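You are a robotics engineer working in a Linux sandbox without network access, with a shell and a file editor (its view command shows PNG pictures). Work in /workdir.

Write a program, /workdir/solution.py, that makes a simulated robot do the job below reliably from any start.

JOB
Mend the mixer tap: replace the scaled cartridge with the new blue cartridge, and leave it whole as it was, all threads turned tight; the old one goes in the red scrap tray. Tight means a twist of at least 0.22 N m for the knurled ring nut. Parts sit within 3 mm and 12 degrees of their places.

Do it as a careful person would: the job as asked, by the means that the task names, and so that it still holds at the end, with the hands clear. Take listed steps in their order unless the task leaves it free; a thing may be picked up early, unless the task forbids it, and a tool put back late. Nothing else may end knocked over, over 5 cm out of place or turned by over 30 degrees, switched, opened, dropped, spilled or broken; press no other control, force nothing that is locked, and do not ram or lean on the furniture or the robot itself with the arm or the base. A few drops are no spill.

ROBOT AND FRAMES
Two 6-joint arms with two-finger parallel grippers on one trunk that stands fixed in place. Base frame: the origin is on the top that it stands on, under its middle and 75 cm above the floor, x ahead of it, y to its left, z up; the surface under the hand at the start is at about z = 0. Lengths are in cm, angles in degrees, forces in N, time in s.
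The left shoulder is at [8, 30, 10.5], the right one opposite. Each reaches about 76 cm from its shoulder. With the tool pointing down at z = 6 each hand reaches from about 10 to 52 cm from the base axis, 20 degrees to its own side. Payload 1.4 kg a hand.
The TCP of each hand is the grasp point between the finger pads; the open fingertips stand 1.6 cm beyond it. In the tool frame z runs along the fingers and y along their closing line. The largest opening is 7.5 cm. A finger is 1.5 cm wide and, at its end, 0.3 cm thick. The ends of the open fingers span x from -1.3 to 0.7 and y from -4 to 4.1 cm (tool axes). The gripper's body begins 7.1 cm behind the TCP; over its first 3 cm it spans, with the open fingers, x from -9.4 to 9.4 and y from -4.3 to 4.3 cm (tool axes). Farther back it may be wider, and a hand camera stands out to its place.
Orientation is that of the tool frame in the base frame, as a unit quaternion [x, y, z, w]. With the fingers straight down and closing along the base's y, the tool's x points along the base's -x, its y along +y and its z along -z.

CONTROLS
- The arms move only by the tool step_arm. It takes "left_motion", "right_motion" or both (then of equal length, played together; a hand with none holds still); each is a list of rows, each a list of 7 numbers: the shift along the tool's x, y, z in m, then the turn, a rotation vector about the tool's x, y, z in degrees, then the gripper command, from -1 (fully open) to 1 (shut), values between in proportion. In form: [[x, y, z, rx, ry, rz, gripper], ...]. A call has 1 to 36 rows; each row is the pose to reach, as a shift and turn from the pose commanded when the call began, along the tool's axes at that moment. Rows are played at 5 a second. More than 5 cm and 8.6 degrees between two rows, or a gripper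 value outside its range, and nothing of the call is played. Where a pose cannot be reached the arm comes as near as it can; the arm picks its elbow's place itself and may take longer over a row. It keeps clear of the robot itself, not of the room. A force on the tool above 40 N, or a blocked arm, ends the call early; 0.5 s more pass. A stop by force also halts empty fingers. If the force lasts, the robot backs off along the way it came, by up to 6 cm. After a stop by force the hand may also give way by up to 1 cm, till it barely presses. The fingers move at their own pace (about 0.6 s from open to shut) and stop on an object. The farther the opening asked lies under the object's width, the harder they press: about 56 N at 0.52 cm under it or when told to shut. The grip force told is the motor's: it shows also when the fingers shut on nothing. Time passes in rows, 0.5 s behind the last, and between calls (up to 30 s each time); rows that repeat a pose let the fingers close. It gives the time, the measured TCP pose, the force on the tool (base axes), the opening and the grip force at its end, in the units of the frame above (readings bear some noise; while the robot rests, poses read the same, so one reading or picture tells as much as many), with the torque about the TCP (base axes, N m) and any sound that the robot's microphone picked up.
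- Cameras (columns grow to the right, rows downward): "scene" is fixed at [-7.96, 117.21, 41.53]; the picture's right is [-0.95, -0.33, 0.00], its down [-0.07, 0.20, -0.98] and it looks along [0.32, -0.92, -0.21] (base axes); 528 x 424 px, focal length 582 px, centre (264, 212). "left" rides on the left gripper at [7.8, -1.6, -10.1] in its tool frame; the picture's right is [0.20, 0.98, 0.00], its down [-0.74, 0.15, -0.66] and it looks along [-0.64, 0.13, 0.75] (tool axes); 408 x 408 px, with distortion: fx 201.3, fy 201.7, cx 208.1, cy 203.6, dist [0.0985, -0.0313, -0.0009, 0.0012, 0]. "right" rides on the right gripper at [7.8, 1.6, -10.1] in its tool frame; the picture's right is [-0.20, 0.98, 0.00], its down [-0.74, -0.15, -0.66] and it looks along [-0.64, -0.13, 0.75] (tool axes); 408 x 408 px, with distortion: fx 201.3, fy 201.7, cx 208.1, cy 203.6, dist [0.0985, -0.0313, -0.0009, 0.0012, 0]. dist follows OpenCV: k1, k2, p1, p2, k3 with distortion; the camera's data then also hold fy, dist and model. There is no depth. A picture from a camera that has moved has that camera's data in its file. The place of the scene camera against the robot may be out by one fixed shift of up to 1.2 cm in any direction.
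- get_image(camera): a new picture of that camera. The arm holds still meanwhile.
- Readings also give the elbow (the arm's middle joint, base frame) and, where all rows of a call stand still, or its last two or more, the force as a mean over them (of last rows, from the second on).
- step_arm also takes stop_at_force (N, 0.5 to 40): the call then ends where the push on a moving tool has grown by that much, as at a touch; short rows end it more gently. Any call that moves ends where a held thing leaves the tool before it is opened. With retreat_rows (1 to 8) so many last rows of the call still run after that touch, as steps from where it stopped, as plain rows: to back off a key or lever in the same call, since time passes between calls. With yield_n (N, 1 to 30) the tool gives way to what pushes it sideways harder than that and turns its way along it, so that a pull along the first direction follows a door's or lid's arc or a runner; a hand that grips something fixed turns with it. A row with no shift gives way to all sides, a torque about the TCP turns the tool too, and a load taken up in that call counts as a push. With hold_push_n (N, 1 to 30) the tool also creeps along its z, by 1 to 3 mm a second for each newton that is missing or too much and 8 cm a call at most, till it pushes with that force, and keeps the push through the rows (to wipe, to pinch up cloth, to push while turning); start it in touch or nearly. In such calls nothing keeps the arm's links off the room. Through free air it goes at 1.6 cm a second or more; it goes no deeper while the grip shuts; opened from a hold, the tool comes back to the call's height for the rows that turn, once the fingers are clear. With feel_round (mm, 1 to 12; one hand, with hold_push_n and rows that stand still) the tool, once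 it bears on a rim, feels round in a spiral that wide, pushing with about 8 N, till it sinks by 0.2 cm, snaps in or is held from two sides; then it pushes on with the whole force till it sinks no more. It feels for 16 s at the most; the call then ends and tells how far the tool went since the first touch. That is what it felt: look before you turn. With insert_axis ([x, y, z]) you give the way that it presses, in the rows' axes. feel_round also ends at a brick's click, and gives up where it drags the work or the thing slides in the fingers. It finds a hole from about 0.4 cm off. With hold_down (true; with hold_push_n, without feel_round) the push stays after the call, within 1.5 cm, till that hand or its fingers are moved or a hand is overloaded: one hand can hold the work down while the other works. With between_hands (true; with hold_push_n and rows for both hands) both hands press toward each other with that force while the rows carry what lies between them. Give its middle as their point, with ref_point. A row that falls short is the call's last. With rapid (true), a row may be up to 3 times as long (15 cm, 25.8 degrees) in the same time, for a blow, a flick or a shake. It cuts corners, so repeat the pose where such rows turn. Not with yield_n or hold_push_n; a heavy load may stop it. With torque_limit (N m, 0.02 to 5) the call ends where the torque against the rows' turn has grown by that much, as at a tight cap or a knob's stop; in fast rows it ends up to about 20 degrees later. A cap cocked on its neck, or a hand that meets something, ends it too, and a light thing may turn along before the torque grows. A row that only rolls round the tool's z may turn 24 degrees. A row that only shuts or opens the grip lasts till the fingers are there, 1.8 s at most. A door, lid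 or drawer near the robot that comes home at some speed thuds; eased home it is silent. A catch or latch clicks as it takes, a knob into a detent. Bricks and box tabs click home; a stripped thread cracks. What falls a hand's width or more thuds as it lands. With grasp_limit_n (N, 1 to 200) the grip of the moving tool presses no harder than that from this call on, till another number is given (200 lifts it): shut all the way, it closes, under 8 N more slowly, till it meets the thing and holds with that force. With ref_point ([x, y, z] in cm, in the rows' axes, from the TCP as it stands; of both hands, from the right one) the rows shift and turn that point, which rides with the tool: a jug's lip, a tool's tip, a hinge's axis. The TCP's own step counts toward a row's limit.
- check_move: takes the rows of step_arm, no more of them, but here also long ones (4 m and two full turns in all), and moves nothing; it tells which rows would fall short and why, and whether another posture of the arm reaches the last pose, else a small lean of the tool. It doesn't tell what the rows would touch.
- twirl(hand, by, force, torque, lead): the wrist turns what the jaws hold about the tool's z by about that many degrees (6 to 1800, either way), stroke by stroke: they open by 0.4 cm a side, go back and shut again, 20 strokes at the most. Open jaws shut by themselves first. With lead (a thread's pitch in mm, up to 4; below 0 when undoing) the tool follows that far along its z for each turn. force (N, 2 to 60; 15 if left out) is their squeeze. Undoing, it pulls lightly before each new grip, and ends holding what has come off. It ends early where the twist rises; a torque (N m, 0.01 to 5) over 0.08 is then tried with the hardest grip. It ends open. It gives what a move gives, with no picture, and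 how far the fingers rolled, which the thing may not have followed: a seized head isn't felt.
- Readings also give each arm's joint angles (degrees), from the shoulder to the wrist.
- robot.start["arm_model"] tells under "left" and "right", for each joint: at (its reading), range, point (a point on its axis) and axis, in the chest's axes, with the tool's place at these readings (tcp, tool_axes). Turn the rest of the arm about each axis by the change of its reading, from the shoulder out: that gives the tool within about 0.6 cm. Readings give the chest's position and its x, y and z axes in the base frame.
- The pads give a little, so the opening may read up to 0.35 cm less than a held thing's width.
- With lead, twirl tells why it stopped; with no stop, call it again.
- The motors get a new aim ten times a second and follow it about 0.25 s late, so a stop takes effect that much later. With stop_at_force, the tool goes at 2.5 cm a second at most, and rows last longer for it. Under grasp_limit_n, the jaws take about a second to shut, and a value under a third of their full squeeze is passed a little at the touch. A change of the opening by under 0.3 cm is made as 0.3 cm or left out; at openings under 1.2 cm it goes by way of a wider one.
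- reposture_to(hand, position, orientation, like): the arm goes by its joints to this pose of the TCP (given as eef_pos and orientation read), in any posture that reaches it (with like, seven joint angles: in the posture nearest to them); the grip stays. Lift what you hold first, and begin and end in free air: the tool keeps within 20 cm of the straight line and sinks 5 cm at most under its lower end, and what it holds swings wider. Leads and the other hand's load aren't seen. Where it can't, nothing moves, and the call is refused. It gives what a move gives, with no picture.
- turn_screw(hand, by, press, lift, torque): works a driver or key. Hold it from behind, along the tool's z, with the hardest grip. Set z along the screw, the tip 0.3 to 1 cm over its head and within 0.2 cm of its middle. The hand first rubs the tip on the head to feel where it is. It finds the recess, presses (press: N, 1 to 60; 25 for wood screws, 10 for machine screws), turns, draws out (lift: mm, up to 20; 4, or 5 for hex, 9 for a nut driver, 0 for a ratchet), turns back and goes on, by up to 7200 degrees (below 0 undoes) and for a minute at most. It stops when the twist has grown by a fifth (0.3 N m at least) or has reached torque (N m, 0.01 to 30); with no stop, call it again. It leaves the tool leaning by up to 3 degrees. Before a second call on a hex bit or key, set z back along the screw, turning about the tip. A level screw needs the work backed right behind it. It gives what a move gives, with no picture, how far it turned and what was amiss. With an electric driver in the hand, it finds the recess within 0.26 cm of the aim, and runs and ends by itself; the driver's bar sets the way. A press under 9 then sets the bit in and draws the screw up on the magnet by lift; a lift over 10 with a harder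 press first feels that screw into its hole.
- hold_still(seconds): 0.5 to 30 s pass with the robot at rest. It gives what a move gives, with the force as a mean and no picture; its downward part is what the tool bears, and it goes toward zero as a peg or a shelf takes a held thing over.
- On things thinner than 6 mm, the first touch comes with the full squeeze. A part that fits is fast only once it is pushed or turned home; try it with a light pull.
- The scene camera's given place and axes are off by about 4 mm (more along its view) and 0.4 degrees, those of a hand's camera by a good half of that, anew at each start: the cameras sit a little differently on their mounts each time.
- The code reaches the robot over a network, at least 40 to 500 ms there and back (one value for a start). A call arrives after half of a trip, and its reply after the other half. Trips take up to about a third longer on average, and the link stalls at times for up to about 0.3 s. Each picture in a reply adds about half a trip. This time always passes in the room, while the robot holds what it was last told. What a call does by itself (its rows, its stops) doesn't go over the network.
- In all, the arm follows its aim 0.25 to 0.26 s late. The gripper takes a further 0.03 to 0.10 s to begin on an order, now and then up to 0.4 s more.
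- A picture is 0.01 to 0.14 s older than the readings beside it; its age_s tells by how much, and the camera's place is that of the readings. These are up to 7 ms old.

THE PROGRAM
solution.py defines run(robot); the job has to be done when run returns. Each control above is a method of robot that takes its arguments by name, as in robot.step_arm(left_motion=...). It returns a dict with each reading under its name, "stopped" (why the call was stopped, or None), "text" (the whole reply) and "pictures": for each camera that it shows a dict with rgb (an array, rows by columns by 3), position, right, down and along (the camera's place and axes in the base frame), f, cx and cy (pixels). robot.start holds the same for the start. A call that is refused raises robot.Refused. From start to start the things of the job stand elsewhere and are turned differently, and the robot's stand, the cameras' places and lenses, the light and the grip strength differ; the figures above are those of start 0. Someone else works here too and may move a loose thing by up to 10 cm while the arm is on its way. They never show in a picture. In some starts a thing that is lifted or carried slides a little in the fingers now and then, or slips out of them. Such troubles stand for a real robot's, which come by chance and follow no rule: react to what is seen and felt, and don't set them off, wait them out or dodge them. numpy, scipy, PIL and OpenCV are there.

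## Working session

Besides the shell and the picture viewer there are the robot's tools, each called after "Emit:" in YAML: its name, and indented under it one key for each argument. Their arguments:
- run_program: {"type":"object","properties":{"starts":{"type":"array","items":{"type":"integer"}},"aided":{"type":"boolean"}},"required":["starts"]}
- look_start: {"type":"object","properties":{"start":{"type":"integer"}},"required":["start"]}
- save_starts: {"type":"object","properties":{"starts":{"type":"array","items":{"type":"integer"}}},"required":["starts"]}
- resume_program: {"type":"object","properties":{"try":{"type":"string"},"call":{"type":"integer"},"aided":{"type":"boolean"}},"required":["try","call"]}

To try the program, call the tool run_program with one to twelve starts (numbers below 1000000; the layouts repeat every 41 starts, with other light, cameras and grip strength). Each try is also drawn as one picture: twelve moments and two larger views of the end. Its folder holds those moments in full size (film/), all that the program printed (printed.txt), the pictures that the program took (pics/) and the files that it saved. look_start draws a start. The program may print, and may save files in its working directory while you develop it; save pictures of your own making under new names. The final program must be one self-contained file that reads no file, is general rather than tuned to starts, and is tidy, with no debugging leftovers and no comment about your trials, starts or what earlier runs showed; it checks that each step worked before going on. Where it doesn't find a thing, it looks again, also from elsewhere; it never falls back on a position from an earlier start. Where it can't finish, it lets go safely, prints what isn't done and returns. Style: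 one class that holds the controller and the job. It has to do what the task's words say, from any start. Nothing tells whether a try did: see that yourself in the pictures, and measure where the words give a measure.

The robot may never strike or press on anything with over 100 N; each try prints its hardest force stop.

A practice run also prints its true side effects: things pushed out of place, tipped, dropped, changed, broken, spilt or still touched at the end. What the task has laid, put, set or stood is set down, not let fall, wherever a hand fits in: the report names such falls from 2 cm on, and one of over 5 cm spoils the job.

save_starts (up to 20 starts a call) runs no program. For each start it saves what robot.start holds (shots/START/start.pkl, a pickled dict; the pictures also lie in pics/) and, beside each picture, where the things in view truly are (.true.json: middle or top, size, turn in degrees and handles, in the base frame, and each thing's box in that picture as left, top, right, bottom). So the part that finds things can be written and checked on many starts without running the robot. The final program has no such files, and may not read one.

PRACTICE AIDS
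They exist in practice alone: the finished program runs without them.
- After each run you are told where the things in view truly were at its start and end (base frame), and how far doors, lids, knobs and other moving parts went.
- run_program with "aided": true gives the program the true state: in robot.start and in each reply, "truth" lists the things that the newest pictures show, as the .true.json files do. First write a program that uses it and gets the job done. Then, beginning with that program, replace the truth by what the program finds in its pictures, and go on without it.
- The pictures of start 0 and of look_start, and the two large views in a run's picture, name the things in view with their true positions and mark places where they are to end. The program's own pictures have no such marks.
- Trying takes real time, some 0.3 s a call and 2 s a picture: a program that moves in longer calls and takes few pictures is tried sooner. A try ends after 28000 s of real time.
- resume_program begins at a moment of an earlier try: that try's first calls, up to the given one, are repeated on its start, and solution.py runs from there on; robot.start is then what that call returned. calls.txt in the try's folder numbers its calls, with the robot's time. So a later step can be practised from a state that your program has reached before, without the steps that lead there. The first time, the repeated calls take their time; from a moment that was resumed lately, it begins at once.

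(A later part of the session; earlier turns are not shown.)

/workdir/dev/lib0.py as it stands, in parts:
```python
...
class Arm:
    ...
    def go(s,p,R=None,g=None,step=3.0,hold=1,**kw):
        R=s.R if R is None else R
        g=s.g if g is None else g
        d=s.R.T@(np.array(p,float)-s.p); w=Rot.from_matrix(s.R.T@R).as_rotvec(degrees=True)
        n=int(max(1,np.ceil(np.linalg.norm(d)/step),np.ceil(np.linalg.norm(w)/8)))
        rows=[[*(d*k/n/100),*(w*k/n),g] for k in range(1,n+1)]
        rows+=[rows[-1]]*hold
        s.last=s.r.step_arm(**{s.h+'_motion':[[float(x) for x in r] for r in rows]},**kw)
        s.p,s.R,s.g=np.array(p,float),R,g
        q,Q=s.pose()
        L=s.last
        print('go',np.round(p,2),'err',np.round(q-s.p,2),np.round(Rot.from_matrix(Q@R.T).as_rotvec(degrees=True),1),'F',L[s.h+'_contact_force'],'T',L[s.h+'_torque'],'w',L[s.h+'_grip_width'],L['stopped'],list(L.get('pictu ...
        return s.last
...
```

View /workdir/runs/003_start0/film.png

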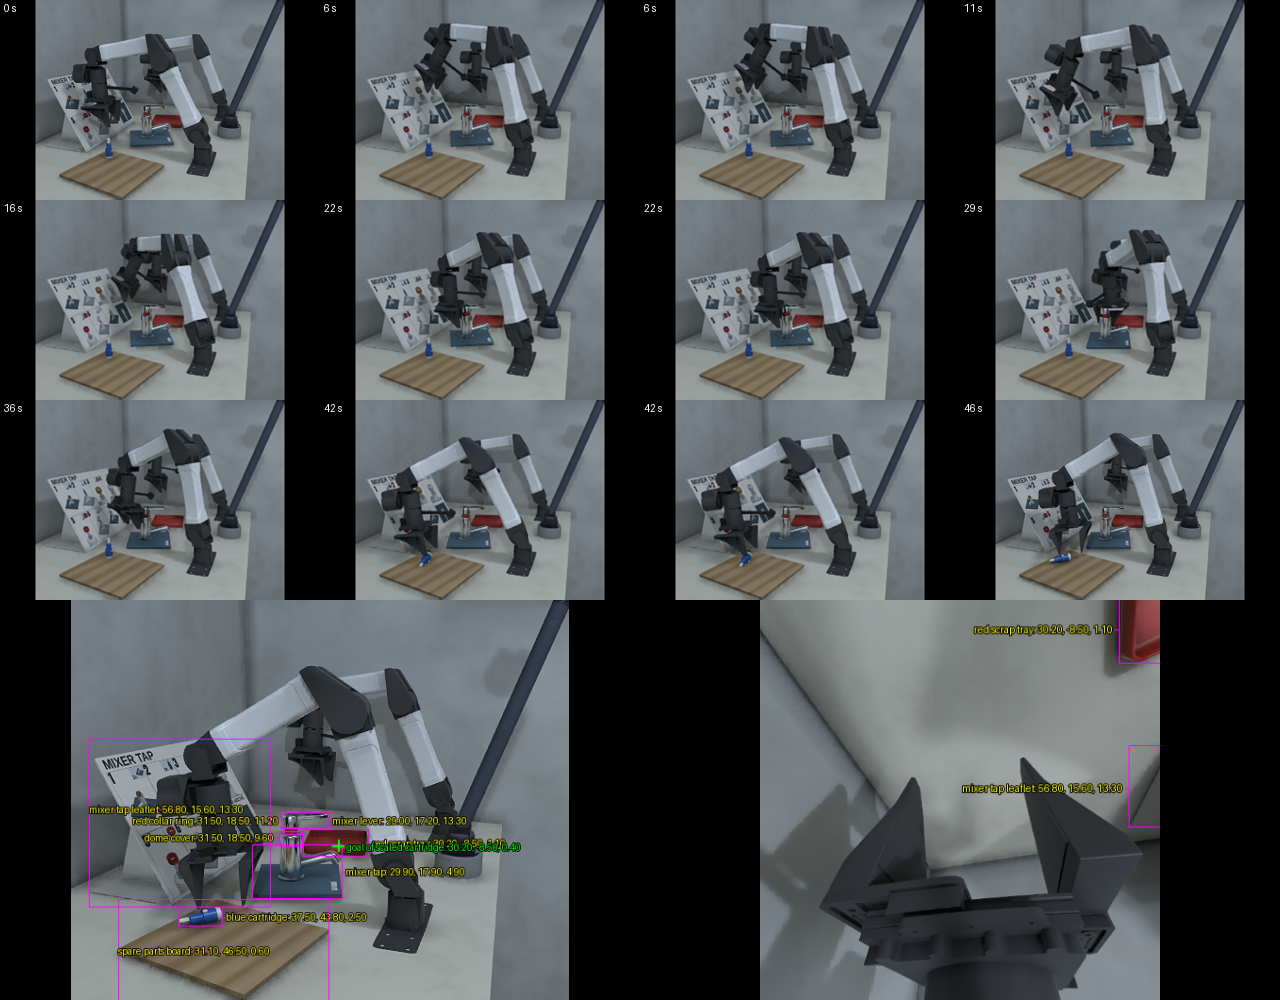

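```bash
cd /workdir; cat > dev/mont.py <<'E'
import sys,pickle,numpy as np,cv2
from PIL import Image
# usage: mont.py out cols scale rot180 files...
out,cols,sc,rot=sys.argv[1],int(sys.argv[2]),float(sys.argv[3]),int(sys.argv[4])
ims=[]
for f in sys.argv[5:]:
    crop=None
    if ':' in f:
        f,c=f.split(':'); crop=[int(x) for x in c.split(',')]
    if f.endswith('.pkl'):
        d=pickle.load(open(f,'rb')); im=list(d['pictures'].values())[0]['rgb'] if 'pictures' in d else d['rgb']
    else: im=np.array(Image.open(f).convert('RGB'))
    if crop: im=im[crop[1]:crop[3],crop[0]:crop[2]]
    if rot: im=im[::-1,::-1]
    im=cv2.resize(np.ascontiguousarray(im),None,fx=sc,fy=sc,interpolation=cv2.INTER_CUBIC if sc>1 else cv2.INTER_AREA)
    im=np.ascontiguousarray(im)
    cv2.putText(im,f.split('/')[-1][:-4],(3,12),0,0.45,(255,255,0),1)
    ims.append(im)
h=max(i.shape[0] for i in ims); w=max(i.shape[1] for i in ims)
M=np.zeros((h*((len(ims)+cols-1)//cols),w*cols,3),np.uint8)
for i,im in enumerate(ims): M[(i//cols)*h:(i//cols)*h+im.shape[0],(i%cols)*w:(i%cols)*w+im.shape[1]]=im
Image.fromarray(M).save(out)
E
R=runs/003_start0; python3 dev/mont.py dev/a.png 3 1.5 1 $R/leaf{0,1,2,3,4,5}.pkl
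```

```text
(no output)
```

View /workdir/dev/a.png

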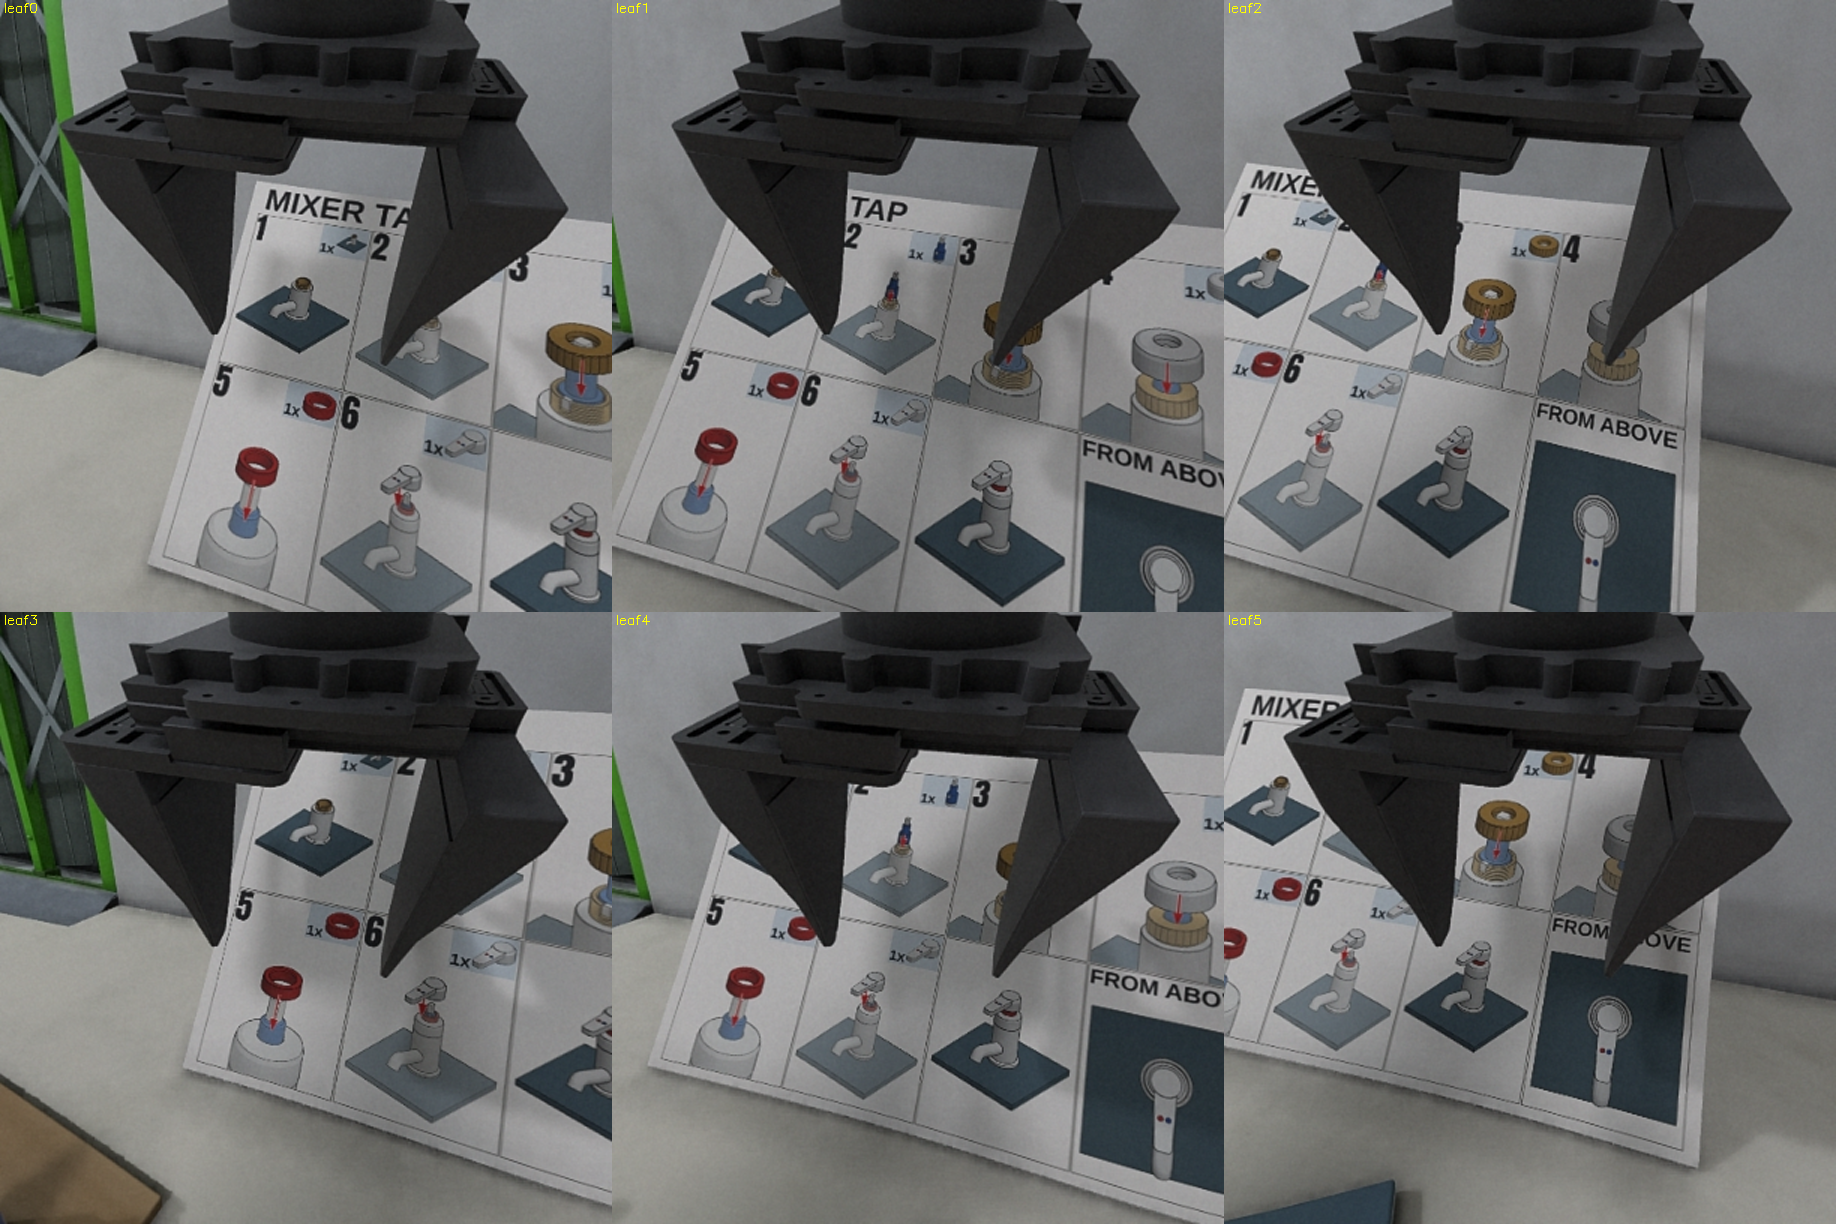

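```bash
cd /workdir; cat > dev/kin.py <<'E'
import numpy as np, pickle
from scipy.spatial.transform import Rotation as Rot
class Kin:
    def __init__(s,m,chest=(0,0,10.5)):
        idx=[0,1,3,4,5,6]
        s.at=np.array(m['at'])[idx]; s.rng=np.array(m['range'])[idx]
        s.pt=np.array(m['point'])[idx]+chest; s.ax=np.array(m['axis'])[idx]; s.ax/=np.linalg.norm(s.ax,axis=1)[:,None]
        s.tcp=np.array(m['tcp'])+chest; s.R=Rot.from_matrix(np.array(m['tool_axes']).T).as_matrix()
    def fk(s,q):
        R=np.eye(3); t=np.zeros(3); A=[];P=[]
        for i in range(6):
            A.append(R@s.ax[i]); P.append(R@s.pt[i]+t)
            r=Rot.from_rotvec(s.ax[i]*np.radians(q[i]-s.at[i])).as_matrix()
            t=t+R@(s.pt[i]-r@s.pt[i]); R=R@r
        p=R@s.tcp+t
        A=np.array(A);P=np.array(P)
        return p,R@s.R,np.vstack([np.cross(A,p-P).T,A.T]),P
    def ik(s,p,R,q=None):
        q=s.at.copy() if q is None else q.copy()
        for i in range(60):
            a,B,J,_=s.fk(q)
            e=np.r_[p-a,Rot.from_matrix(R@B.T).as_rotvec()]
            if np.abs(e).max()<1e-4: break
            d=np.degrees(np.linalg.solve(J,e)); q+=d*min(1,20/np.abs(d).max())
        return q
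if __name__=='__main__':
    d=pickle.load(open('shots/0/start.pkl','rb'))
    k=Kin(d['arm_model']['left'])
    DOWN=np.diag([-1.,1,-1])
    for tilt in [0,3,5,10,20,30,45]:
        out=[]
        for r in [18,22,26,28,30,32,34,36,38,42]:
            zm=None
            for z in np.arange(2,45,0.1):
                q=k.ik(np.array([6+r,30,z]),Rot.from_euler('y',-tilt,degrees=True).as_matrix()@DOWN,None if zm is None else q)
                if q[3]>88: break
                zm=z
            out.append(f'{r}:{zm:.1f}')
        print(tilt,out)
    print(k.ik(np.array([22,-3,10.]),DOWN),k.ik(np.array([32,15.8,10.]),DOWN))
    print(k.fk(np.array([0.4, 24.2, 67.5, 86.1, 89.5, 0.7]))[0])
E
python3 dev/kin.py; R=runs/003_start0; python3 dev/mont.py dev/a.png 3 1.5 1 $R/tap{0,1,2}.pkl $R/cart0.pkl $R/cart1.pkl  $R/tap3.pkl
```

```text
0 ['18:17.6', '22:18.0', '26:17.7', '28:17.3', '30:16.8', '32:16.1', '34:15.2', '36:14.1', '38:12.8', '42:9.1']
3 ['18:18.5', '22:19.0', '26:18.9', '28:18.6', '30:18.2', '32:17.6', '34:16.8', '36:15.8', '38:14.6', '42:11.3']
5 ['18:19.1', '22:19.7', '26:19.7', '28:19.5', '30:19.1', '32:18.5', '34:17.8', '36:16.9', '38:15.7', '42:12.6']
10 ['18:20.8', '22:21.6', '26:21.8', '28:21.6', '30:21.4', '32:20.9', '34:20.3', '36:19.5', '38:18.5', '42:15.8']
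20 ['18:24.3', '22:25.5', '26:26.0', '28:26.0', '30:25.9', '32:25.7', '34:25.2', '36:24.7', '38:23.9', '42:21.7']
30 ['18:28.2', '22:29.7', '26:30.5', '28:30.6', '30:30.6', '32:30.5', '34:30.2', '36:29.7', '38:29.1', '42:27.2']
45 ['18:35.1', '22:36.7', '26:37.6', '28:37.8', '30:37.9', '32:37.8', '34:37.5', '36:37.1', '38:36.5', '42:34.8']
[58.29476404 26.00126417 78.23062567 75.76581342 90.0052082  58.28604704] [25.05398538 14.05945973 94.45009966 71.4883755  90.00422582 25.04526844]
[40.01550221 29.56914782 15.6795919 ]
```

View /workdir/dev/a.png

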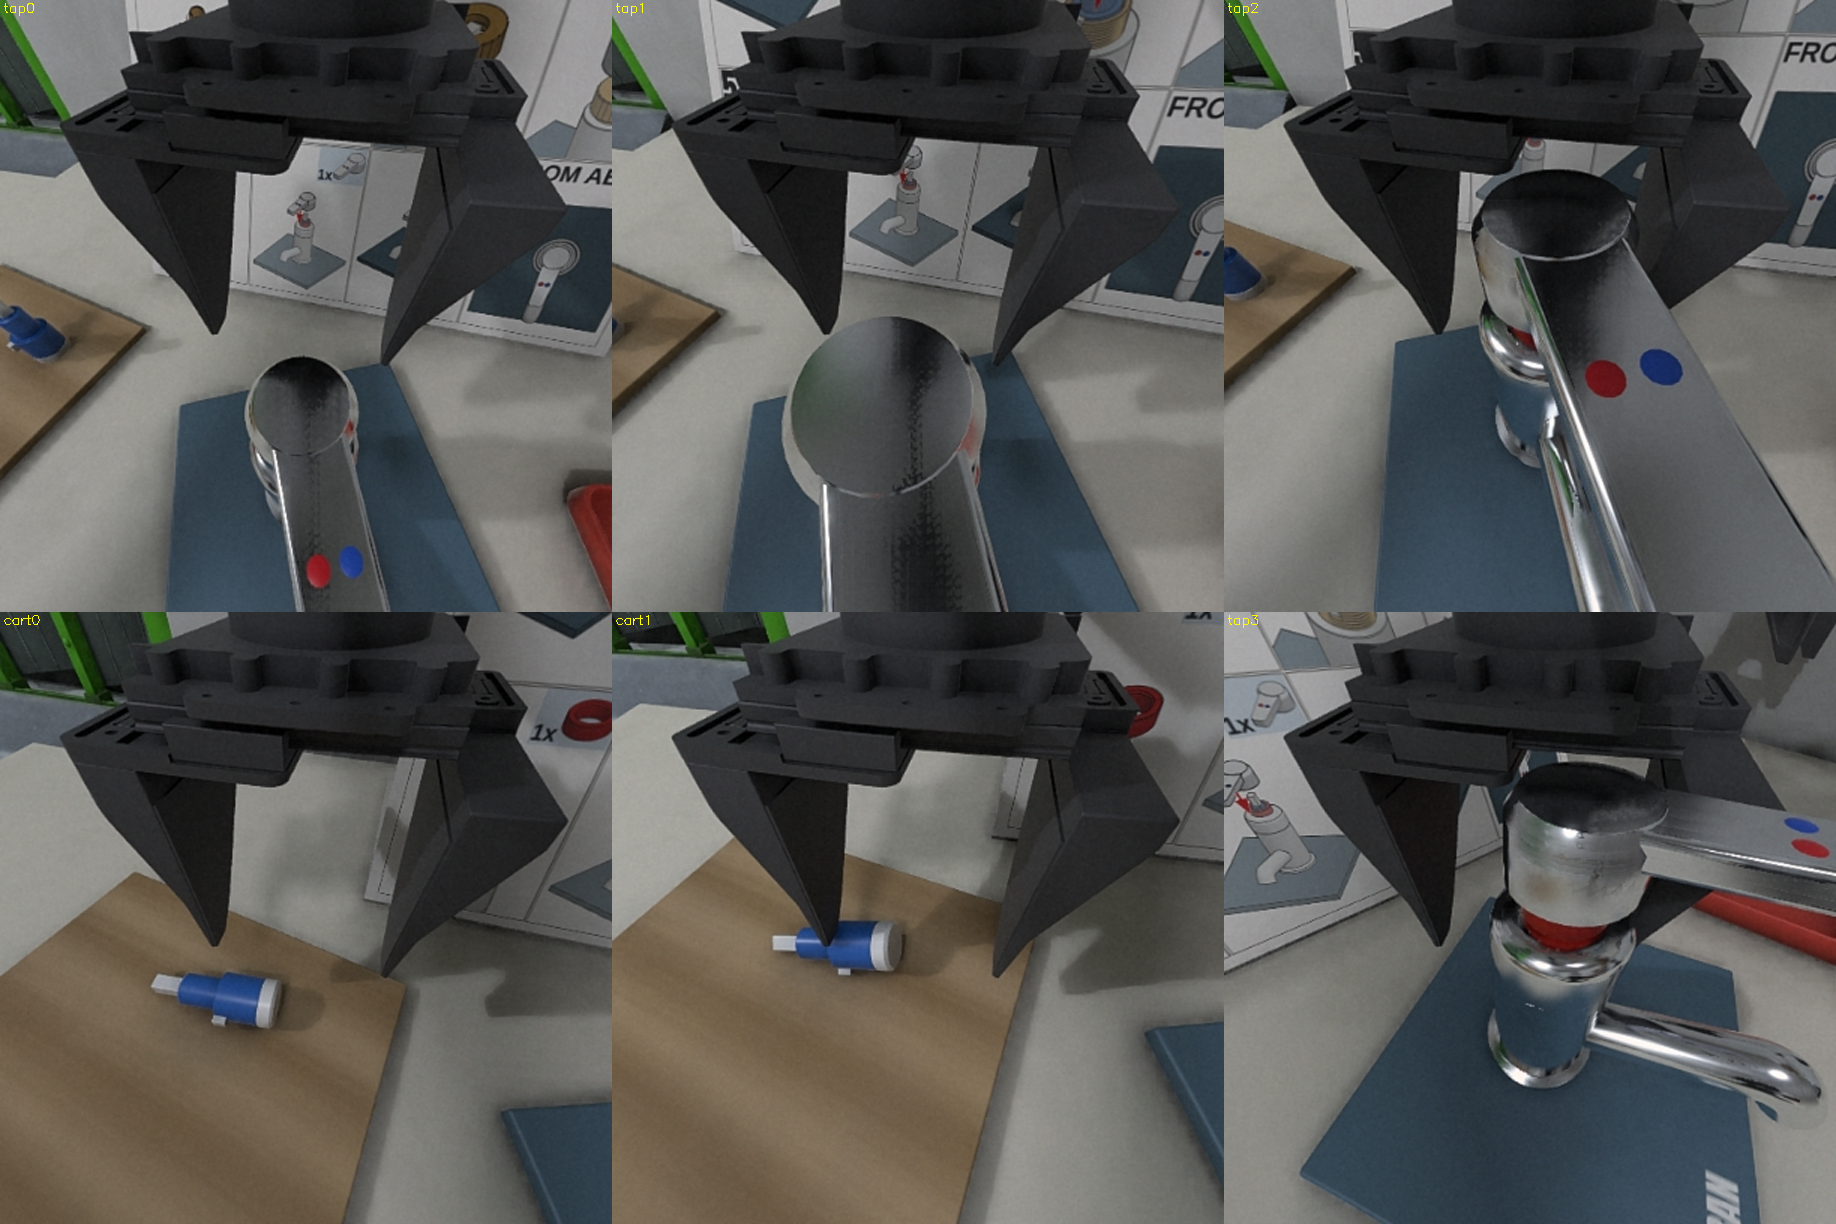

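```bash
cd /workdir; cat > dev/lib1.py <<'E'
import numpy as np, pickle
from scipy.spatial.transform import Rotation as Rot
DOWN=np.diag([-1.,1,-1])
def Rz(a): return Rot.from_euler('z',a,degrees=True).as_matrix()
def Ry(a): return Rot.from_euler('y',a,degrees=True).as_matrix()
def Rx(a): return Rot.from_euler('x',a,degrees=True).as_matrix()
def rv(R): return Rot.from_matrix(R).as_rotvec(degrees=True)
def vr(w): return Rot.from_rotvec(w,degrees=True).as_matrix()
E
sed -n '/^class Kin/,/^if __name__/p' dev/kin.py | head -n -1 >> dev/lib1.py; cat >> dev/lib1.py <<'E'
class Arm:
    def __init__(s,robot,h='left'):
        s.r=robot; s.h=h; s.last=robot.start; s.log=[]
        s.g=-1
        s.k=Kin(pickle.loads(MODEL)[h]) if 'arm_model' not in robot.start else Kin(robot.start['arm_model'][h])
        s.p,s.R=s.pose(); s.base=np.array([6,30 if h=='left' else -30,0.])
    def pose(s):
        return np.array(s.last[s.h+'_eef_pos']),Rot.from_quat(s.last[s.h+'_orientation']).as_matrix()
    def ori(s,p,az,lean=0):
        d=np.array(p)-s.base; a=np.degrees(np.arctan2(d[1],d[0]))
        return Rz(a)@Ry(-lean)@Rz(az-a)@DOWN
    def ok(s,p,R):
        q=s.k.ik(np.array(p,float),R,np.array(s.last[s.h+'_joint angles'])[[0,1,3,4,5,6]])
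        return np.all(q>s.k.rng[:,0]+0.3) and np.all(q<s.k.rng[:,1]-0.3) and np.linalg.norm(s.k.fk(q)[0]-p)<0.01
    def fit(s,p,az,lean=0):
        while not s.ok(p,s.ori(p,az,lean)) and lean<70: lean+=1
        return s.ori(p,az,lean)
    def go(s,p,R=None,g=None,step=3.0,hold=1,quiet=False,**kw):
        R=s.R if R is None else R
        g=s.g if g is None else g
        d=s.R.T@(np.array(p,float)-s.p); w=rv(s.R.T@R)
        n=int(max(1,np.ceil(np.linalg.norm(d)/step),np.ceil(np.linalg.norm(w)/8)))
        rows=[[*(d*k/n/100),*(w*k/n),g] for k in range(1,n+1)]
        rows+=[rows[-1]]*hold
        s.last=s.r.step_arm(**{s.h+'_motion':[[float(x) for x in r] for r in rows]},**kw)
        s.p,s.R,s.g=np.array(p,float),R,g
        s.after('go',quiet,bool(kw))
        return s.last
    def after(s,what,quiet=False,resync=False):
        q,Q=s.pose(); L=s.last
        s.log.append((s.p,s.R,q,Q,L[s.h+'_joint angles'],L[s.h+'_contact_force'],L[s.h+'_torque']))
        extra=[l for l in L['text'].split('\n') if not l.startswith(('left_','right_','chest','time','left joints','right joints'))]
        if not quiet or extra: print(what,L['time'],np.round(s.p,2),'err',np.round(q-s.p,2),np.round(rv(Q@s.R.T),1),'F',L[s.h+'_contact_force'],'T',L[s.h+'_torque'],'w',L[s.h+'_grip_width'],L[s.h+'_gripper_force'],extra)
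        if 'commanded pose is now' in L['text'] or 'out of reach' in L['text']: s.p,s.R=q,Q
    def settle(s,p,R,n=3,**kw):
        s.go(p,R,quiet=True,**kw)
        for i in range(n):
            q,Q=s.pose()
            if np.linalg.norm(q-p)<0.06 and np.linalg.norm(rv(Q@R.T))<0.4: break
            s.go(s.p+0.8*(p-q),vr(0.8*rv(R@Q.T))@s.R,quiet=True)
        q,Q=s.pose(); print('settled',np.round(p,2),np.round(q-p,2),np.round(rv(Q@R.T),1))
    def snap(s,name,cam=None):
        r=s.r.get_image(camera=cam or s.h)
        r=dict(r); r['cmd']=(s.p,s.R); r['reading']={k:v for k,v in s.last.items() if k!='pictures'}
        pickle.dump(r,open(name+'.pkl','wb'))
        return r
def things(r):
    t=r['truth']
    if isinstance(t,dict): t=t['things']
    return {x['name']:x for x in t if 'centre' in x}
E
cat dev/lib1.py > solution.py; cat >> solution.py <<'E'
def run(robot):
    a=Arm(robot)
    T=things(robot.start)
    c=np.array(T['dome cover']['centre']); c[2]=0; yaw=T['dome cover']['yaw']+90
    a.go([39,30,19],a.ori([39,30,19],0,12))
    i=0
    for (dx,z,daz,lean) in [(0,26,0,22),(3,22,0,12),(0,18,0,3),(-3,18,0,3),(3,18,-40,3),(0,18,-40,3),(0,18,-80,3),(3,24,-80,18),(0,18,-120,3),(0,18,-80,3),(0,18,-40,3),(0,18,0,3),(0,18,40,3),(3,24,40,18),(0,18,0,3)]:
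        az=yaw+daz
        p=c+Rz(az)@[dx,0,z]
        a.go(p,a.fit(p,az,lean)); a.snap(f'tap{i:02d}'); i+=1
    n=len(a.log)
    p0,R0=a.p.copy(),a.R.copy()
    q0=a.k.ik(p0,R0)
    q0[3]-=8
    for j in range(6):
        for d in [0,0.3,0.6,0.9,1.2,1.5,2,2.5,2.2,1.9,1.6,1.3,1.0,0.5,0]:
            q=q0.copy(); q[j]+=d
            p,R,_,_=a.k.fk(q); a.go(p,R,quiet=True)
            qq=a.k.ik(*a.pose(),q)
            print(j,d,np.round(qq-q,2),a.last['left_contact_force'])
            if d in (0,2.5,1.0): a.snap(f'j{j}_{len(a.log):03d}')
    pickle.dump(a.log,open('log.pkl','wb'))
E
```

```text
(no output)
```

Emit:
run_program:
  starts: [0]
  aided: true

```text
start 0: the program ran to its end; ended at 160 s after 145 calls; force stops 0; side effects: none; picture: runs/004_start0/film.png
truly, at the start (base frame, cm): mixer tap middle [30.4, 15.0, 4.9], turned -64.0 degrees; blue cartridge middle [36.5, 39.3, 4.5], turned -102.0 degrees; red collar ring middle [32.0, 15.8, 11.2], turned -64.0 degrees; dome cover middle [32.0, 15.8, 9.6], turned -64.0 degrees; mixer lever middle [29.5, 14.6, 13.2], turned -64.0 degrees; red scrap tray top [30.2, -8.5, 0.4], turned -78.0 degrees; mixer tap leaflet middle [56.8, 15.6, 13.3], turned -91.0 degrees; spare parts board middle [31.1, 46.5, 0.6], turned -102.0 degrees; red scrap tray middle [30.2, -8.5, 1.1], turned -78.0 degrees
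truly, at the end (base frame, cm): mixer tap middle [30.4, 15.0, 4.9], turned -64.0 degrees; blue cartridge middle [36.5, 39.3, 4.5], turned -102.0 degrees; red collar ring middle [32.0, 15.8, 11.2], turned -64.0 degrees; dome cover middle [32.0, 15.8, 9.6], turned -64.0 degrees; mixer lever middle [29.5, 14.6, 13.2], turned -64.0 degrees; red scrap tray top [30.2, -8.5, 0.4], turned -78.0 degrees; mixer tap leaflet middle [56.8, 15.6, 13.3], turned -91.0 degrees; red scrap tray middle [30.2, -8.5, 1.1], turned -78.0 degrees; spare parts board middle [31.1, 46.5, 0.6], turned -102.0 degrees
.03  0.12  0.06 -0.32 -0.4   0.  ] [-2.3, 0.4, -3.0]
3 1.5 [-0.01  0.18 -0.08 -0.22 -0.35 -0.09] [-0.4, -0.2, -2.1]
3 2 [ 0.   -0.04  0.11 -0.6  -0.42 -0.07] [5.8, -1.1, 1.9]
3 2.5 [-0.03 -0.04  0.12 -0.43 -0.46 -0.02] [-1.9, 0.9, -3.0]
3 2.2 [-0.01  0.02  0.13 -0.13 -0.37 -0.01] [-3.8, 2.2, -3.9]
3 1.9 [-0.07  0.06  0.11  0.24 -0.44 -0.06] [-1.5, 0.7, -0.7]
3 1.6 [-0.14  0.09  0.04  0.42 -0.48 -0.13] [-5.1, 2.2, -2.2]
3 1.3 [-0.14  0.02  0.3   0.11 -0.46  0.  ] [-1.8, 0.3, -2.3]
3 1.0 [-0.05  0.02  0.19  0.27 -0.42 -0.02] [-2.8, 1.5, -3.3]
3 0.5 [-0.14  0.02  0.02  0.26 -0.37  0.04] [2.6, -2.0, 2.0]
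3 0 [-0.14 -0.01  0.25  0.15 -0.37 -0.07] [5.4, -1.7, 2.5]
4 0 [-0.21 -0.05  0.31 -0.02 -0.41 -0.14] [-2.3, 0.3, -3.1]
4 0.3 [-0.34 -0.03  0.27  0.   -0.72 -0.05] [-2.5, -0.1, -2.5]
4 0.6 [-0.25  0.12  0.06  0.17 -0.65  0.01] [-0.8, -1.0, -1.6]
4 0.9 [-0.13  0.04  0.08  0.07 -0.55  0.09] [-2.6, 1.5, -2.5]
4 1.2 [-0.17  0.02  0.16 -0.02 -0.71 -0.08] [-0.6, -0.5, -1.6]
4 1.5 [-0.22  0.12  0.07  0.18 -0.73 -0.04] [1.7, -1.6, 2.5]
4 2 [-0.11 -0.2   0.62 -0.08 -0.64  0.01] [4.0, -2.1, 2.9]
4 2.5 [-0.13 -0.13  0.49 -0.11 -0.67 -0.16] [0.8, -1.0, -0.5]
4 2.2 [-0.   -0.07  0.41 -0.01 -0.26 -0.04] [0.0, 0.0, -0.9]
4 1.9 [-0.13  0.02  0.1  -0.02 -0.1  -0.16] [2.2, -0.5, 1.4]
4 1.6 [ 0.09 -0.11  0.09 -0.2   0.18 -0.05] [-4.8, 1.5, -3.3]
4 1.3 [-0.09 -0.1   0.16  0.07  0.36  0.01] [5.2, -2.0, 3.5]
4 1.0 [0.03 0.01 0.1  0.02 0.67 0.02] [-1.5, -0.5, -1.8]
4 0.5 [-0.12 -0.18  0.46 -0.2   0.48 -0.07] [2.4, -1.8, 1.3]
4 0 [-0.14 -0.06  0.37 -0.12  0.34 -0.03] [2.1, -1.7, 1.1]
5 0 [-0.12 -0.05  0.33 -0.09  0.34 -0.01] [2.6, -1.4, 0.6]
5 0.3 [-0.12 -0.05  0.33 -0.09  0.34 -0.31] [2.8, -1.7, 1.7]
5 0.6 [-0.19  0.04  0.04 -0.12  0.21 -0.67] [-5.0, 1.9, -3.7]
5 0.9 [-0.19  0.04  0.04 -0.12  0.21 -0.97] [-5.9, 1.5, -3.2]
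5 1.2 [-0.21 -0.03 -0.03 -0.05  0.18 -0.56] [2.3, -1.5, 1.8]
5 1.5 [-0.24  0.05 -0.08  0.01  0.11 -0.89] [-0.3, -0.1, 1.3]
5 2 [-0.25  0.04 -0.09 -0.03  0.08 -0.69] [-3.4, 1.1, -3.7]
5 2.5 [-0.06  0.01 -0.04 -0.08  0.34 -0.41] [-5.5, 2.5, -3.4]
5 2.2 [-0.19  0.06 -0.11 -0.05  0.15 -0.23] [-4.8, 1.5, -4.1]
5 1.9 [-0.19  0.06 -0.11 -0.05  0.15  0.07] [-4.9, 2.1, -3.2]
5 1.6 [-0.07 -0.02 -0.06 -0.09  0.23  0.35] [2.8, -1.1, 2.0]
5 1.3 [-0.07 -0.02 -0.06 -0.09  0.23  0.65] [1.7, -1.3, 2.0]
5 1.0 [-0.11 -0.06  0.36 -0.05  0.16  0.44] [4.3, -2.4, 2.8]
5 0.5 [-0.04  0.05 -0.   -0.06  0.15  0.32] [-3.9, 1.6, -4.0]
5 0 [-0.09  0.04 -0.04 -0.01  0.09  0.3 ] [0.7, -0.4, -1.6]
```

```bash
cd /workdir; cat runs/004_start0/printed.txt | cut -c1-170
```

```text
go 1.5 [39. 30. 19.] err [ 0.08 -0.11 -0.25] [-0.4  0.2  0.3] F [0.6, -0.9, -3.2] T [-0.06, -0.06, 0.05] w 7.51 0.1 []
go 3.7 [32.  15.8 26. ] err [ 0.08  0.18 -0.01] [ 0.1 -0.2 -0.6] F [4.5, -0.5, 3.3] T [-0.02, -0.01, -0.03] w 7.51 0.0 []
go 5.7 [34.7  17.12 22.  ] err [-0.05 -0.18  0.11] [-0.7 -0.3  0.6] F [-5.0, 1.9, -3.8] T [-0.06, -0.01, 0.03] w 7.51 0.1 []
go 7.6 [32.  15.8 18. ] err [ 0.02 -0.04  0.16] [-0.7  0.  -0.6] F [-0.3, 1.2, 1.7] T [-0.05, -0.02, -0.04] w 7.51 0.0 []
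go 9.3 [29.3  14.48 18.  ] err [-0.05  0.08 -0.1 ] [-0.   0.7 -0.7] F [4.8, -1.2, 3.4] T [-0.02, 0.08, -0.04] w 7.51 0.1 []
go 12.2 [34.91 15.07 18.  ] err [ 0.14 -0.21 -0.01] [-0.5 -0.2  0.8] F [-1.2, 0.4, 0.5] T [-0.07, -0.06, 0.01] w 7.51 0.1 []
go 14.1 [32.  15.8 18. ] err [ 0.1  -0.24 -0.1 ] [-0.4  0.1 -0.4] F [5.6, -2.5, 2.3] T [-0.07, -0.02, -0.04] w 7.51 0.0 []
go 16.6 [32.  15.8 18. ] err [ 0.09 -0.12 -0.06] [-0.3  0.2  0.8] F [5.4, -1.9, 2.8] T [-0.03, 0.04, 0.04] w 7.51 0.1 []
go 18.8 [33.76 13.37 24.  ] err [-0.33  0.02 -0.07] [-0.1  0.8 -0.5] F [-0.3, 1.4, -2.5] T [0.01, 0.07, -0.05] w 7.51 0.0 []
go 21.5 [32.  15.8 18. ] err [-0.15 -0.02 -0.1 ] [-0.4  0.7  0.9] F [-0.6, 0.1, -1.0] T [0.0, 0.02, 0.03] w 7.51 0.1 []
go 24.0 [32.  15.8 18. ] err [ 0.04 -0.05 -0.03] [-0.5 -0.1 -0.7] F [-4.6, 2.4, -4.0] T [-0.06, -0.02, -0.03] w 7.51 0.1 []
go 26.5 [32.  15.8 18. ] err [ 0.17 -0.09 -0.13] [-0.  -0.1 -0.7] F [4.7, -3.1, 3.0] T [-0.03, -0.03, 0.0] w 7.51 0.1 []
go 28.9 [32.  15.8 18. ] err [-0.11  0.17 -0.14] [ 0.4  0.5 -0.7] F [5.3, -1.7, 2.7] T [0.01, 0.01, -0.07] w 7.51 0.0 []
go 31.4 [32.  15.8 18. ] err [-0.04  0.14 -0.04] [ 0.5  0.3 -0.6] F [4.9, -2.4, 2.4] T [0.04, 0.04, -0.06] w 7.51 0.1 []
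go 33.5 [33.22 18.54 24.  ] err [ 0.04  0.17 -0.38] [0.4 0.6 0.5] F [0.4, -1.2, -3.4] T [0.08, 0.08, 0.03] w 7.51 0.1 []
go 36.3 [32.  15.8 18. ] err [ 0.19 -0.08 -0.07] [-0.7  0.   0.6] F [-4.2, 2.6, -3.5] T [-0.05, -0.02, 0.07] w 7.51 0.1 []
0 0 [-0.45  0.08 -0.02  0.52 -0.54 -0.15] [-3.0, 1.1, -1.7]
0 0.3 [-0.36  0.1  -0.09  0.41 -0.52  0.02] [1.9, 0.3, 1.4]
0 0.6 [-0.33  0.15 -0.18  0.45 -0.49 -0.02] [0.5, 0.7, 0.8]
0 0.9 [-0.25  0.11  0.24  0.23 -0.43 -0.01] [4.3, -0.8, 2.3]
0 1.2 [-0.15  0.24 -0.03  0.36 -0.38  0.05] [-1.7, 1.5, -3.0]
0 1.5 [-0.17  0.21  0.02  0.34 -0.36 -0.03] [3.3, -1.3, 1.5]
0 2 [-0.15  0.15  0.08  0.27 -0.41  0.02] [-2.1, 1.5, -2.9]
0 2.5 [-0.19  0.26 -0.16  0.33 -0.46  0.01] [-2.7, 2.5, -2.9]
0 2.2 [-0.1   0.22 -0.06  0.27 -0.47  0.06] [0.9, 0.1, 0.9]
0 1.9 [-0.01  0.15  0.05  0.23 -0.5  -0.05] [3.2, -1.3, 2.5]
0 1.6 [-0.16  0.19  0.06  0.19 -0.54 -0.01] [1.7, -0.5, 2.2]
0 1.3 [ 0.01  0.27 -0.08  0.31 -0.46 -0.04] [-1.2, -0.7, -2.4]
0 1.0 [ 0.09  0.24 -0.09  0.26 -0.41 -0.02] [-2.4, 1.6, -2.9]
0 0.5 [ 0.03  0.2  -0.13  0.25 -0.4   0.01] [-2.0, -0.8, -2.2]
0 0 [-0.18  0.12 -0.01  0.21 -0.47 -0.11] [2.0, -1.4, 0.8]
1 0 [-0.14  0.12 -0.01  0.21 -0.47 -0.07] [1.6, -1.4, 2.2]
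1 0.3 [-0.11 -0.2   0.28 -0.14 -0.39 -0.04] [3.5, -1.5, 2.1]
1 0.6 [-0.04 -0.06 -0.03 -0.12 -0.36 -0.09] [-3.1, 1.7, -0.2]
1 0.9 [-0.09 -0.14  0.07 -0.02 -0.37 -0.06] [-2.5, 0.5, -0.6]
1 1.2 [-0.13 -0.45  0.32 -0.17 -0.45 -0.09] [-2.1, 0.9, 0.2]
1 1.5 [-0.14 -0.35  0.31 -0.14 -0.46 -0.1 ] [-2.4, 1.6, 0.5]
1 2 [-0.05 -0.12  0.27 -0.1  -0.4  -0.02] [-4.3, 2.3, -1.7]
1 2.5 [-0.03 -0.35  0.35 -0.19 -0.43 -0.03] [-2.9, 0.9, -0.1]
1 2.2 [-0.02  0.07  0.12 -0.08 -0.44 -0.12] [-5.5, 1.7, -4.3]
1 1.9 [-0.06  0.18  0.24 -0.17 -0.47 -0.05] [4.6, -1.2, 3.5]
1 1.6 [-0.14  0.4   0.   -0.11 -0.43  0.  ] [4.8, -2.5, 2.5]
1 1.3 [-0.21  0.23  0.    0.04 -0.51 -0.17] [5.4, -2.8, 3.4]
1 1.0 [-0.19  0.46  0.07 -0.05 -0.43 -0.04] [1.2, -1.2, -0.9]
1 0.5 [-0.18  0.09  0.18 -0.12 -0.41 -0.01] [5.8, -2.2, 3.3]
1 0 [-0.07  0.48 -0.05  0.06 -0.44 -0.12] [1.0, -0.8, -2.5]
2 0 [-0.04  0.39  0.03 -0.03 -0.36 -0.09] [1.2, -0.9, -1.3]
2 0.3 [-0.14  0.    0.38 -0.19 -0.44 -0.07] [4.5, -3.7, 2.5]
2 0.6 [-0.12 -0.09  0.54 -0.24 -0.38 -0.06] [-2.8, 0.2, -2.2]
2 0.9 [-0.07  0.02  0.01 -0.12 -0.37 -0.03] [-2.1, 0.7, -1.4]
2 1.2 [-0.01 -0.05  0.14 -0.07 -0.37  0.03] [3.3, -1.7, 1.8]
2 1.5 [-0.13  0.05  0.14 -0.12 -0.49 -0.09] [1.0, -0.1, 1.4]
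2 2 [-0.14  0.04 -0.04 -0.11 -0.43  0.  ] [3.0, -0.5, 2.6]
2 2.5 [-0.14  0.02  0.01 -0.07 -0.41  0.  ] [1.4, -1.0, 1.7]
2 2.2 [-0.07  0.07 -0.08 -0.14 -0.4  -0.04] [-4.6, 2.1, -3.9]
2 1.9 [-0.12  0.03  0.2  -0.08 -0.4   0.02] [4.6, -2.0, 1.8]
2 1.6 [-0.18  0.08  0.4  -0.1  -0.5  -0.03] [-2.8, 0.6, -2.4]
2 1.3 [-0.17  0.04  0.35 -0.21 -0.44 -0.14] [-3.2, 0.9, -3.3]
2 1.0 [-0.03  0.12  0.34 -0.08 -0.35  0.  ] [0.0, 0.8, -3.0]
2 0.5 [-0.05  0.06  0.11 -0.19 -0.43 -0.09] [-0.4, 0.4, -0.9]
2 0 [ 0.04  0.04  0.46 -0.18 -0.44 -0.  ] [-2.0, 0.3, -3.0]
3 0 [ 0.04  0.04  0.46 -0.18 -0.44 -0.  ] [-1.1, 0.4, -2.5]
3 0.3 [-0.03  0.06  0.44 -0.47 -0.45 -0.07] [-0.9, 0.8, -2.0]
3 0.6 [-0.02  0.09  0.27 -0.48 -0.43 -0.06] [-1.6, 0.1, -2.3]
3 0.9 [-0.01  0.1   0.12 -0.3  -0.36  0.03] [-2.0, 0.8, -3.2]
3 1.2 [-0.03  0.12  0.06 -0.32 -0.4   0.  ] [-2.3, 0.4, -3.0]
3 1.5 [-0.01  0.18 -0.08 -0.22 -0.35 -0.09] [-0.4, -0.2, -2.1]
3 2 [ 0.   -0.04  0.11 -0.6  -0.42 -0.07] [5.8, -1.1, 1.9]
3 2.5 [-0.03 -0.04  0.12 -0.43 -0.46 -0.02] [-1.9, 0.9, -3.0]
3 2.2 [-0.01  0.02  0.13 -0.13 -0.37 -0.01] [-3.8, 2.2, -3.9]
3 1.9 [-0.07  0.06  0.11  0.24 -0.44 -0.06] [-1.5, 0.7, -0.7]
3 1.6 [-0.14  0.09  0.04  0.42 -0.48 -0.13] [-5.1, 2.2, -2.2]
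3 1.3 [-0.14  0.02  0.3   0.11 -0.46  0.  ] [-1.8, 0.3, -2.3]
3 1.0 [-0.05  0.02  0.19  0.27 -0.42 -0.02] [-2.8, 1.5, -3.3]
3 0.5 [-0.14  0.02  0.02  0.26 -0.37  0.04] [2.6, -2.0, 2.0]
3 0 [-0.14 -0.01  0.25  0.15 -0.37 -0.07] [5.4, -1.7, 2.5]
4 0 [-0.21 -0.05  0.31 -0.02 -0.41 -0.14] [-2.3, 0.3, -3.1]
4 0.3 [-0.34 -0.03  0.27  0.   -0.72 -0.05] [-2.5, -0.1, -2.5]
4 0.6 [-0.25  0.12  0.06  0.17 -0.65  0.01] [-0.8, -1.0, -1.6]
4 0.9 [-0.13  0.04  0.08  0.07 -0.55  0.09] [-2.6, 1.5, -2.5]
4 1.2 [-0.17  0.02  0.16 -0.02 -0.71 -0.08] [-0.6, -0.5, -1.6]
4 1.5 [-0.22  0.12  0.07  0.18 -0.73 -0.04] [1.7, -1.6, 2.5]
4 2 [-0.11 -0.2   0.62 -0.08 -0.64  0.01] [4.0, -2.1, 2.9]
4 2.5 [-0.13 -0.13  0.49 -0.11 -0.67 -0.16] [0.8, -1.0, -0.5]
4 2.2 [-0.   -0.07  0.41 -0.01 -0.26 -0.04] [0.0, 0.0, -0.9]
4 1.9 [-0.13  0.02  0.1  -0.02 -0.1  -0.16] [2.2, -0.5, 1.4]
4 1.6 [ 0.09 -0.11  0.09 -0.2   0.18 -0.05] [-4.8, 1.5, -3.3]
4 1.3 [-0.09 -0.1   0.16  0.07  0.36  0.01] [5.2, -2.0, 3.5]
4 1.0 [0.03 0.01 0.1  0.02 0.67 0.02] [-1.5, -0.5, -1.8]
4 0.5 [-0.12 -0.18  0.46 -0.2   0.48 -0.07] [2.4, -1.8, 1.3]
4 0 [-0.14 -0.06  0.37 -0.12  0.34 -0.03] [2.1, -1.7, 1.1]
5 0 [-0.12 -0.05  0.33 -0.09  0.34 -0.01] [2.6, -1.4, 0.6]
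5 0.3 [-0.12 -0.05  0.33 -0.09  0.34 -0.31] [2.8, -1.7, 1.7]
5 0.6 [-0.19  0.04  0.04 -0.12  0.21 -0.67] [-5.0, 1.9, -3.7]
5 0.9 [-0.19  0.04  0.04 -0.12  0.21 -0.97] [-5.9, 1.5, -3.2]
5 1.2 [-0.21 -0.03 -0.03 -0.05  0.18 -0.56] [2.3, -1.5, 1.8]
5 1.5 [-0.24  0.05 -0.08  0.01  0.11 -0.89] [-0.3, -0.1, 1.3]
5 2 [-0.25  0.04 -0.09 -0.03  0.08 -0.69] [-3.4, 1.1, -3.7]
5 2.5 [-0.06  0.01 -0.04 -0.08  0.34 -0.41] [-5.5, 2.5, -3.4]
5 2.2 [-0.19  0.06 -0.11 -0.05  0.15 -0.23] [-4.8, 1.5, -4.1]
5 1.9 [-0.19  0.06 -0.11 -0.05  0.15  0.07] [-4.9, 2.1, -3.2]
5 1.6 [-0.07 -0.02 -0.06 -0.09  0.23  0.35] [2.8, -1.1, 2.0]
5 1.3 [-0.07 -0.02 -0.06 -0.09  0.23  0.65] [1.7, -1.3, 2.0]
5 1.0 [-0.11 -0.06  0.36 -0.05  0.16  0.44] [4.3, -2.4, 2.8]
5 0.5 [-0.04  0.05 -0.   -0.06  0.15  0.32] [-3.9, 1.6, -4.0]
5 0 [-0.09  0.04 -0.04 -0.01  0.09  0.3 ] [0.7, -0.4, -1.6]
```

```bash
cd /workdir; R=runs/004_start0; python3 dev/mont.py dev/a.png 4 1.1 1 $R/tap{00,01,02,03,04,06,07,08,12,13}.pkl
```

```text
(no output)
```

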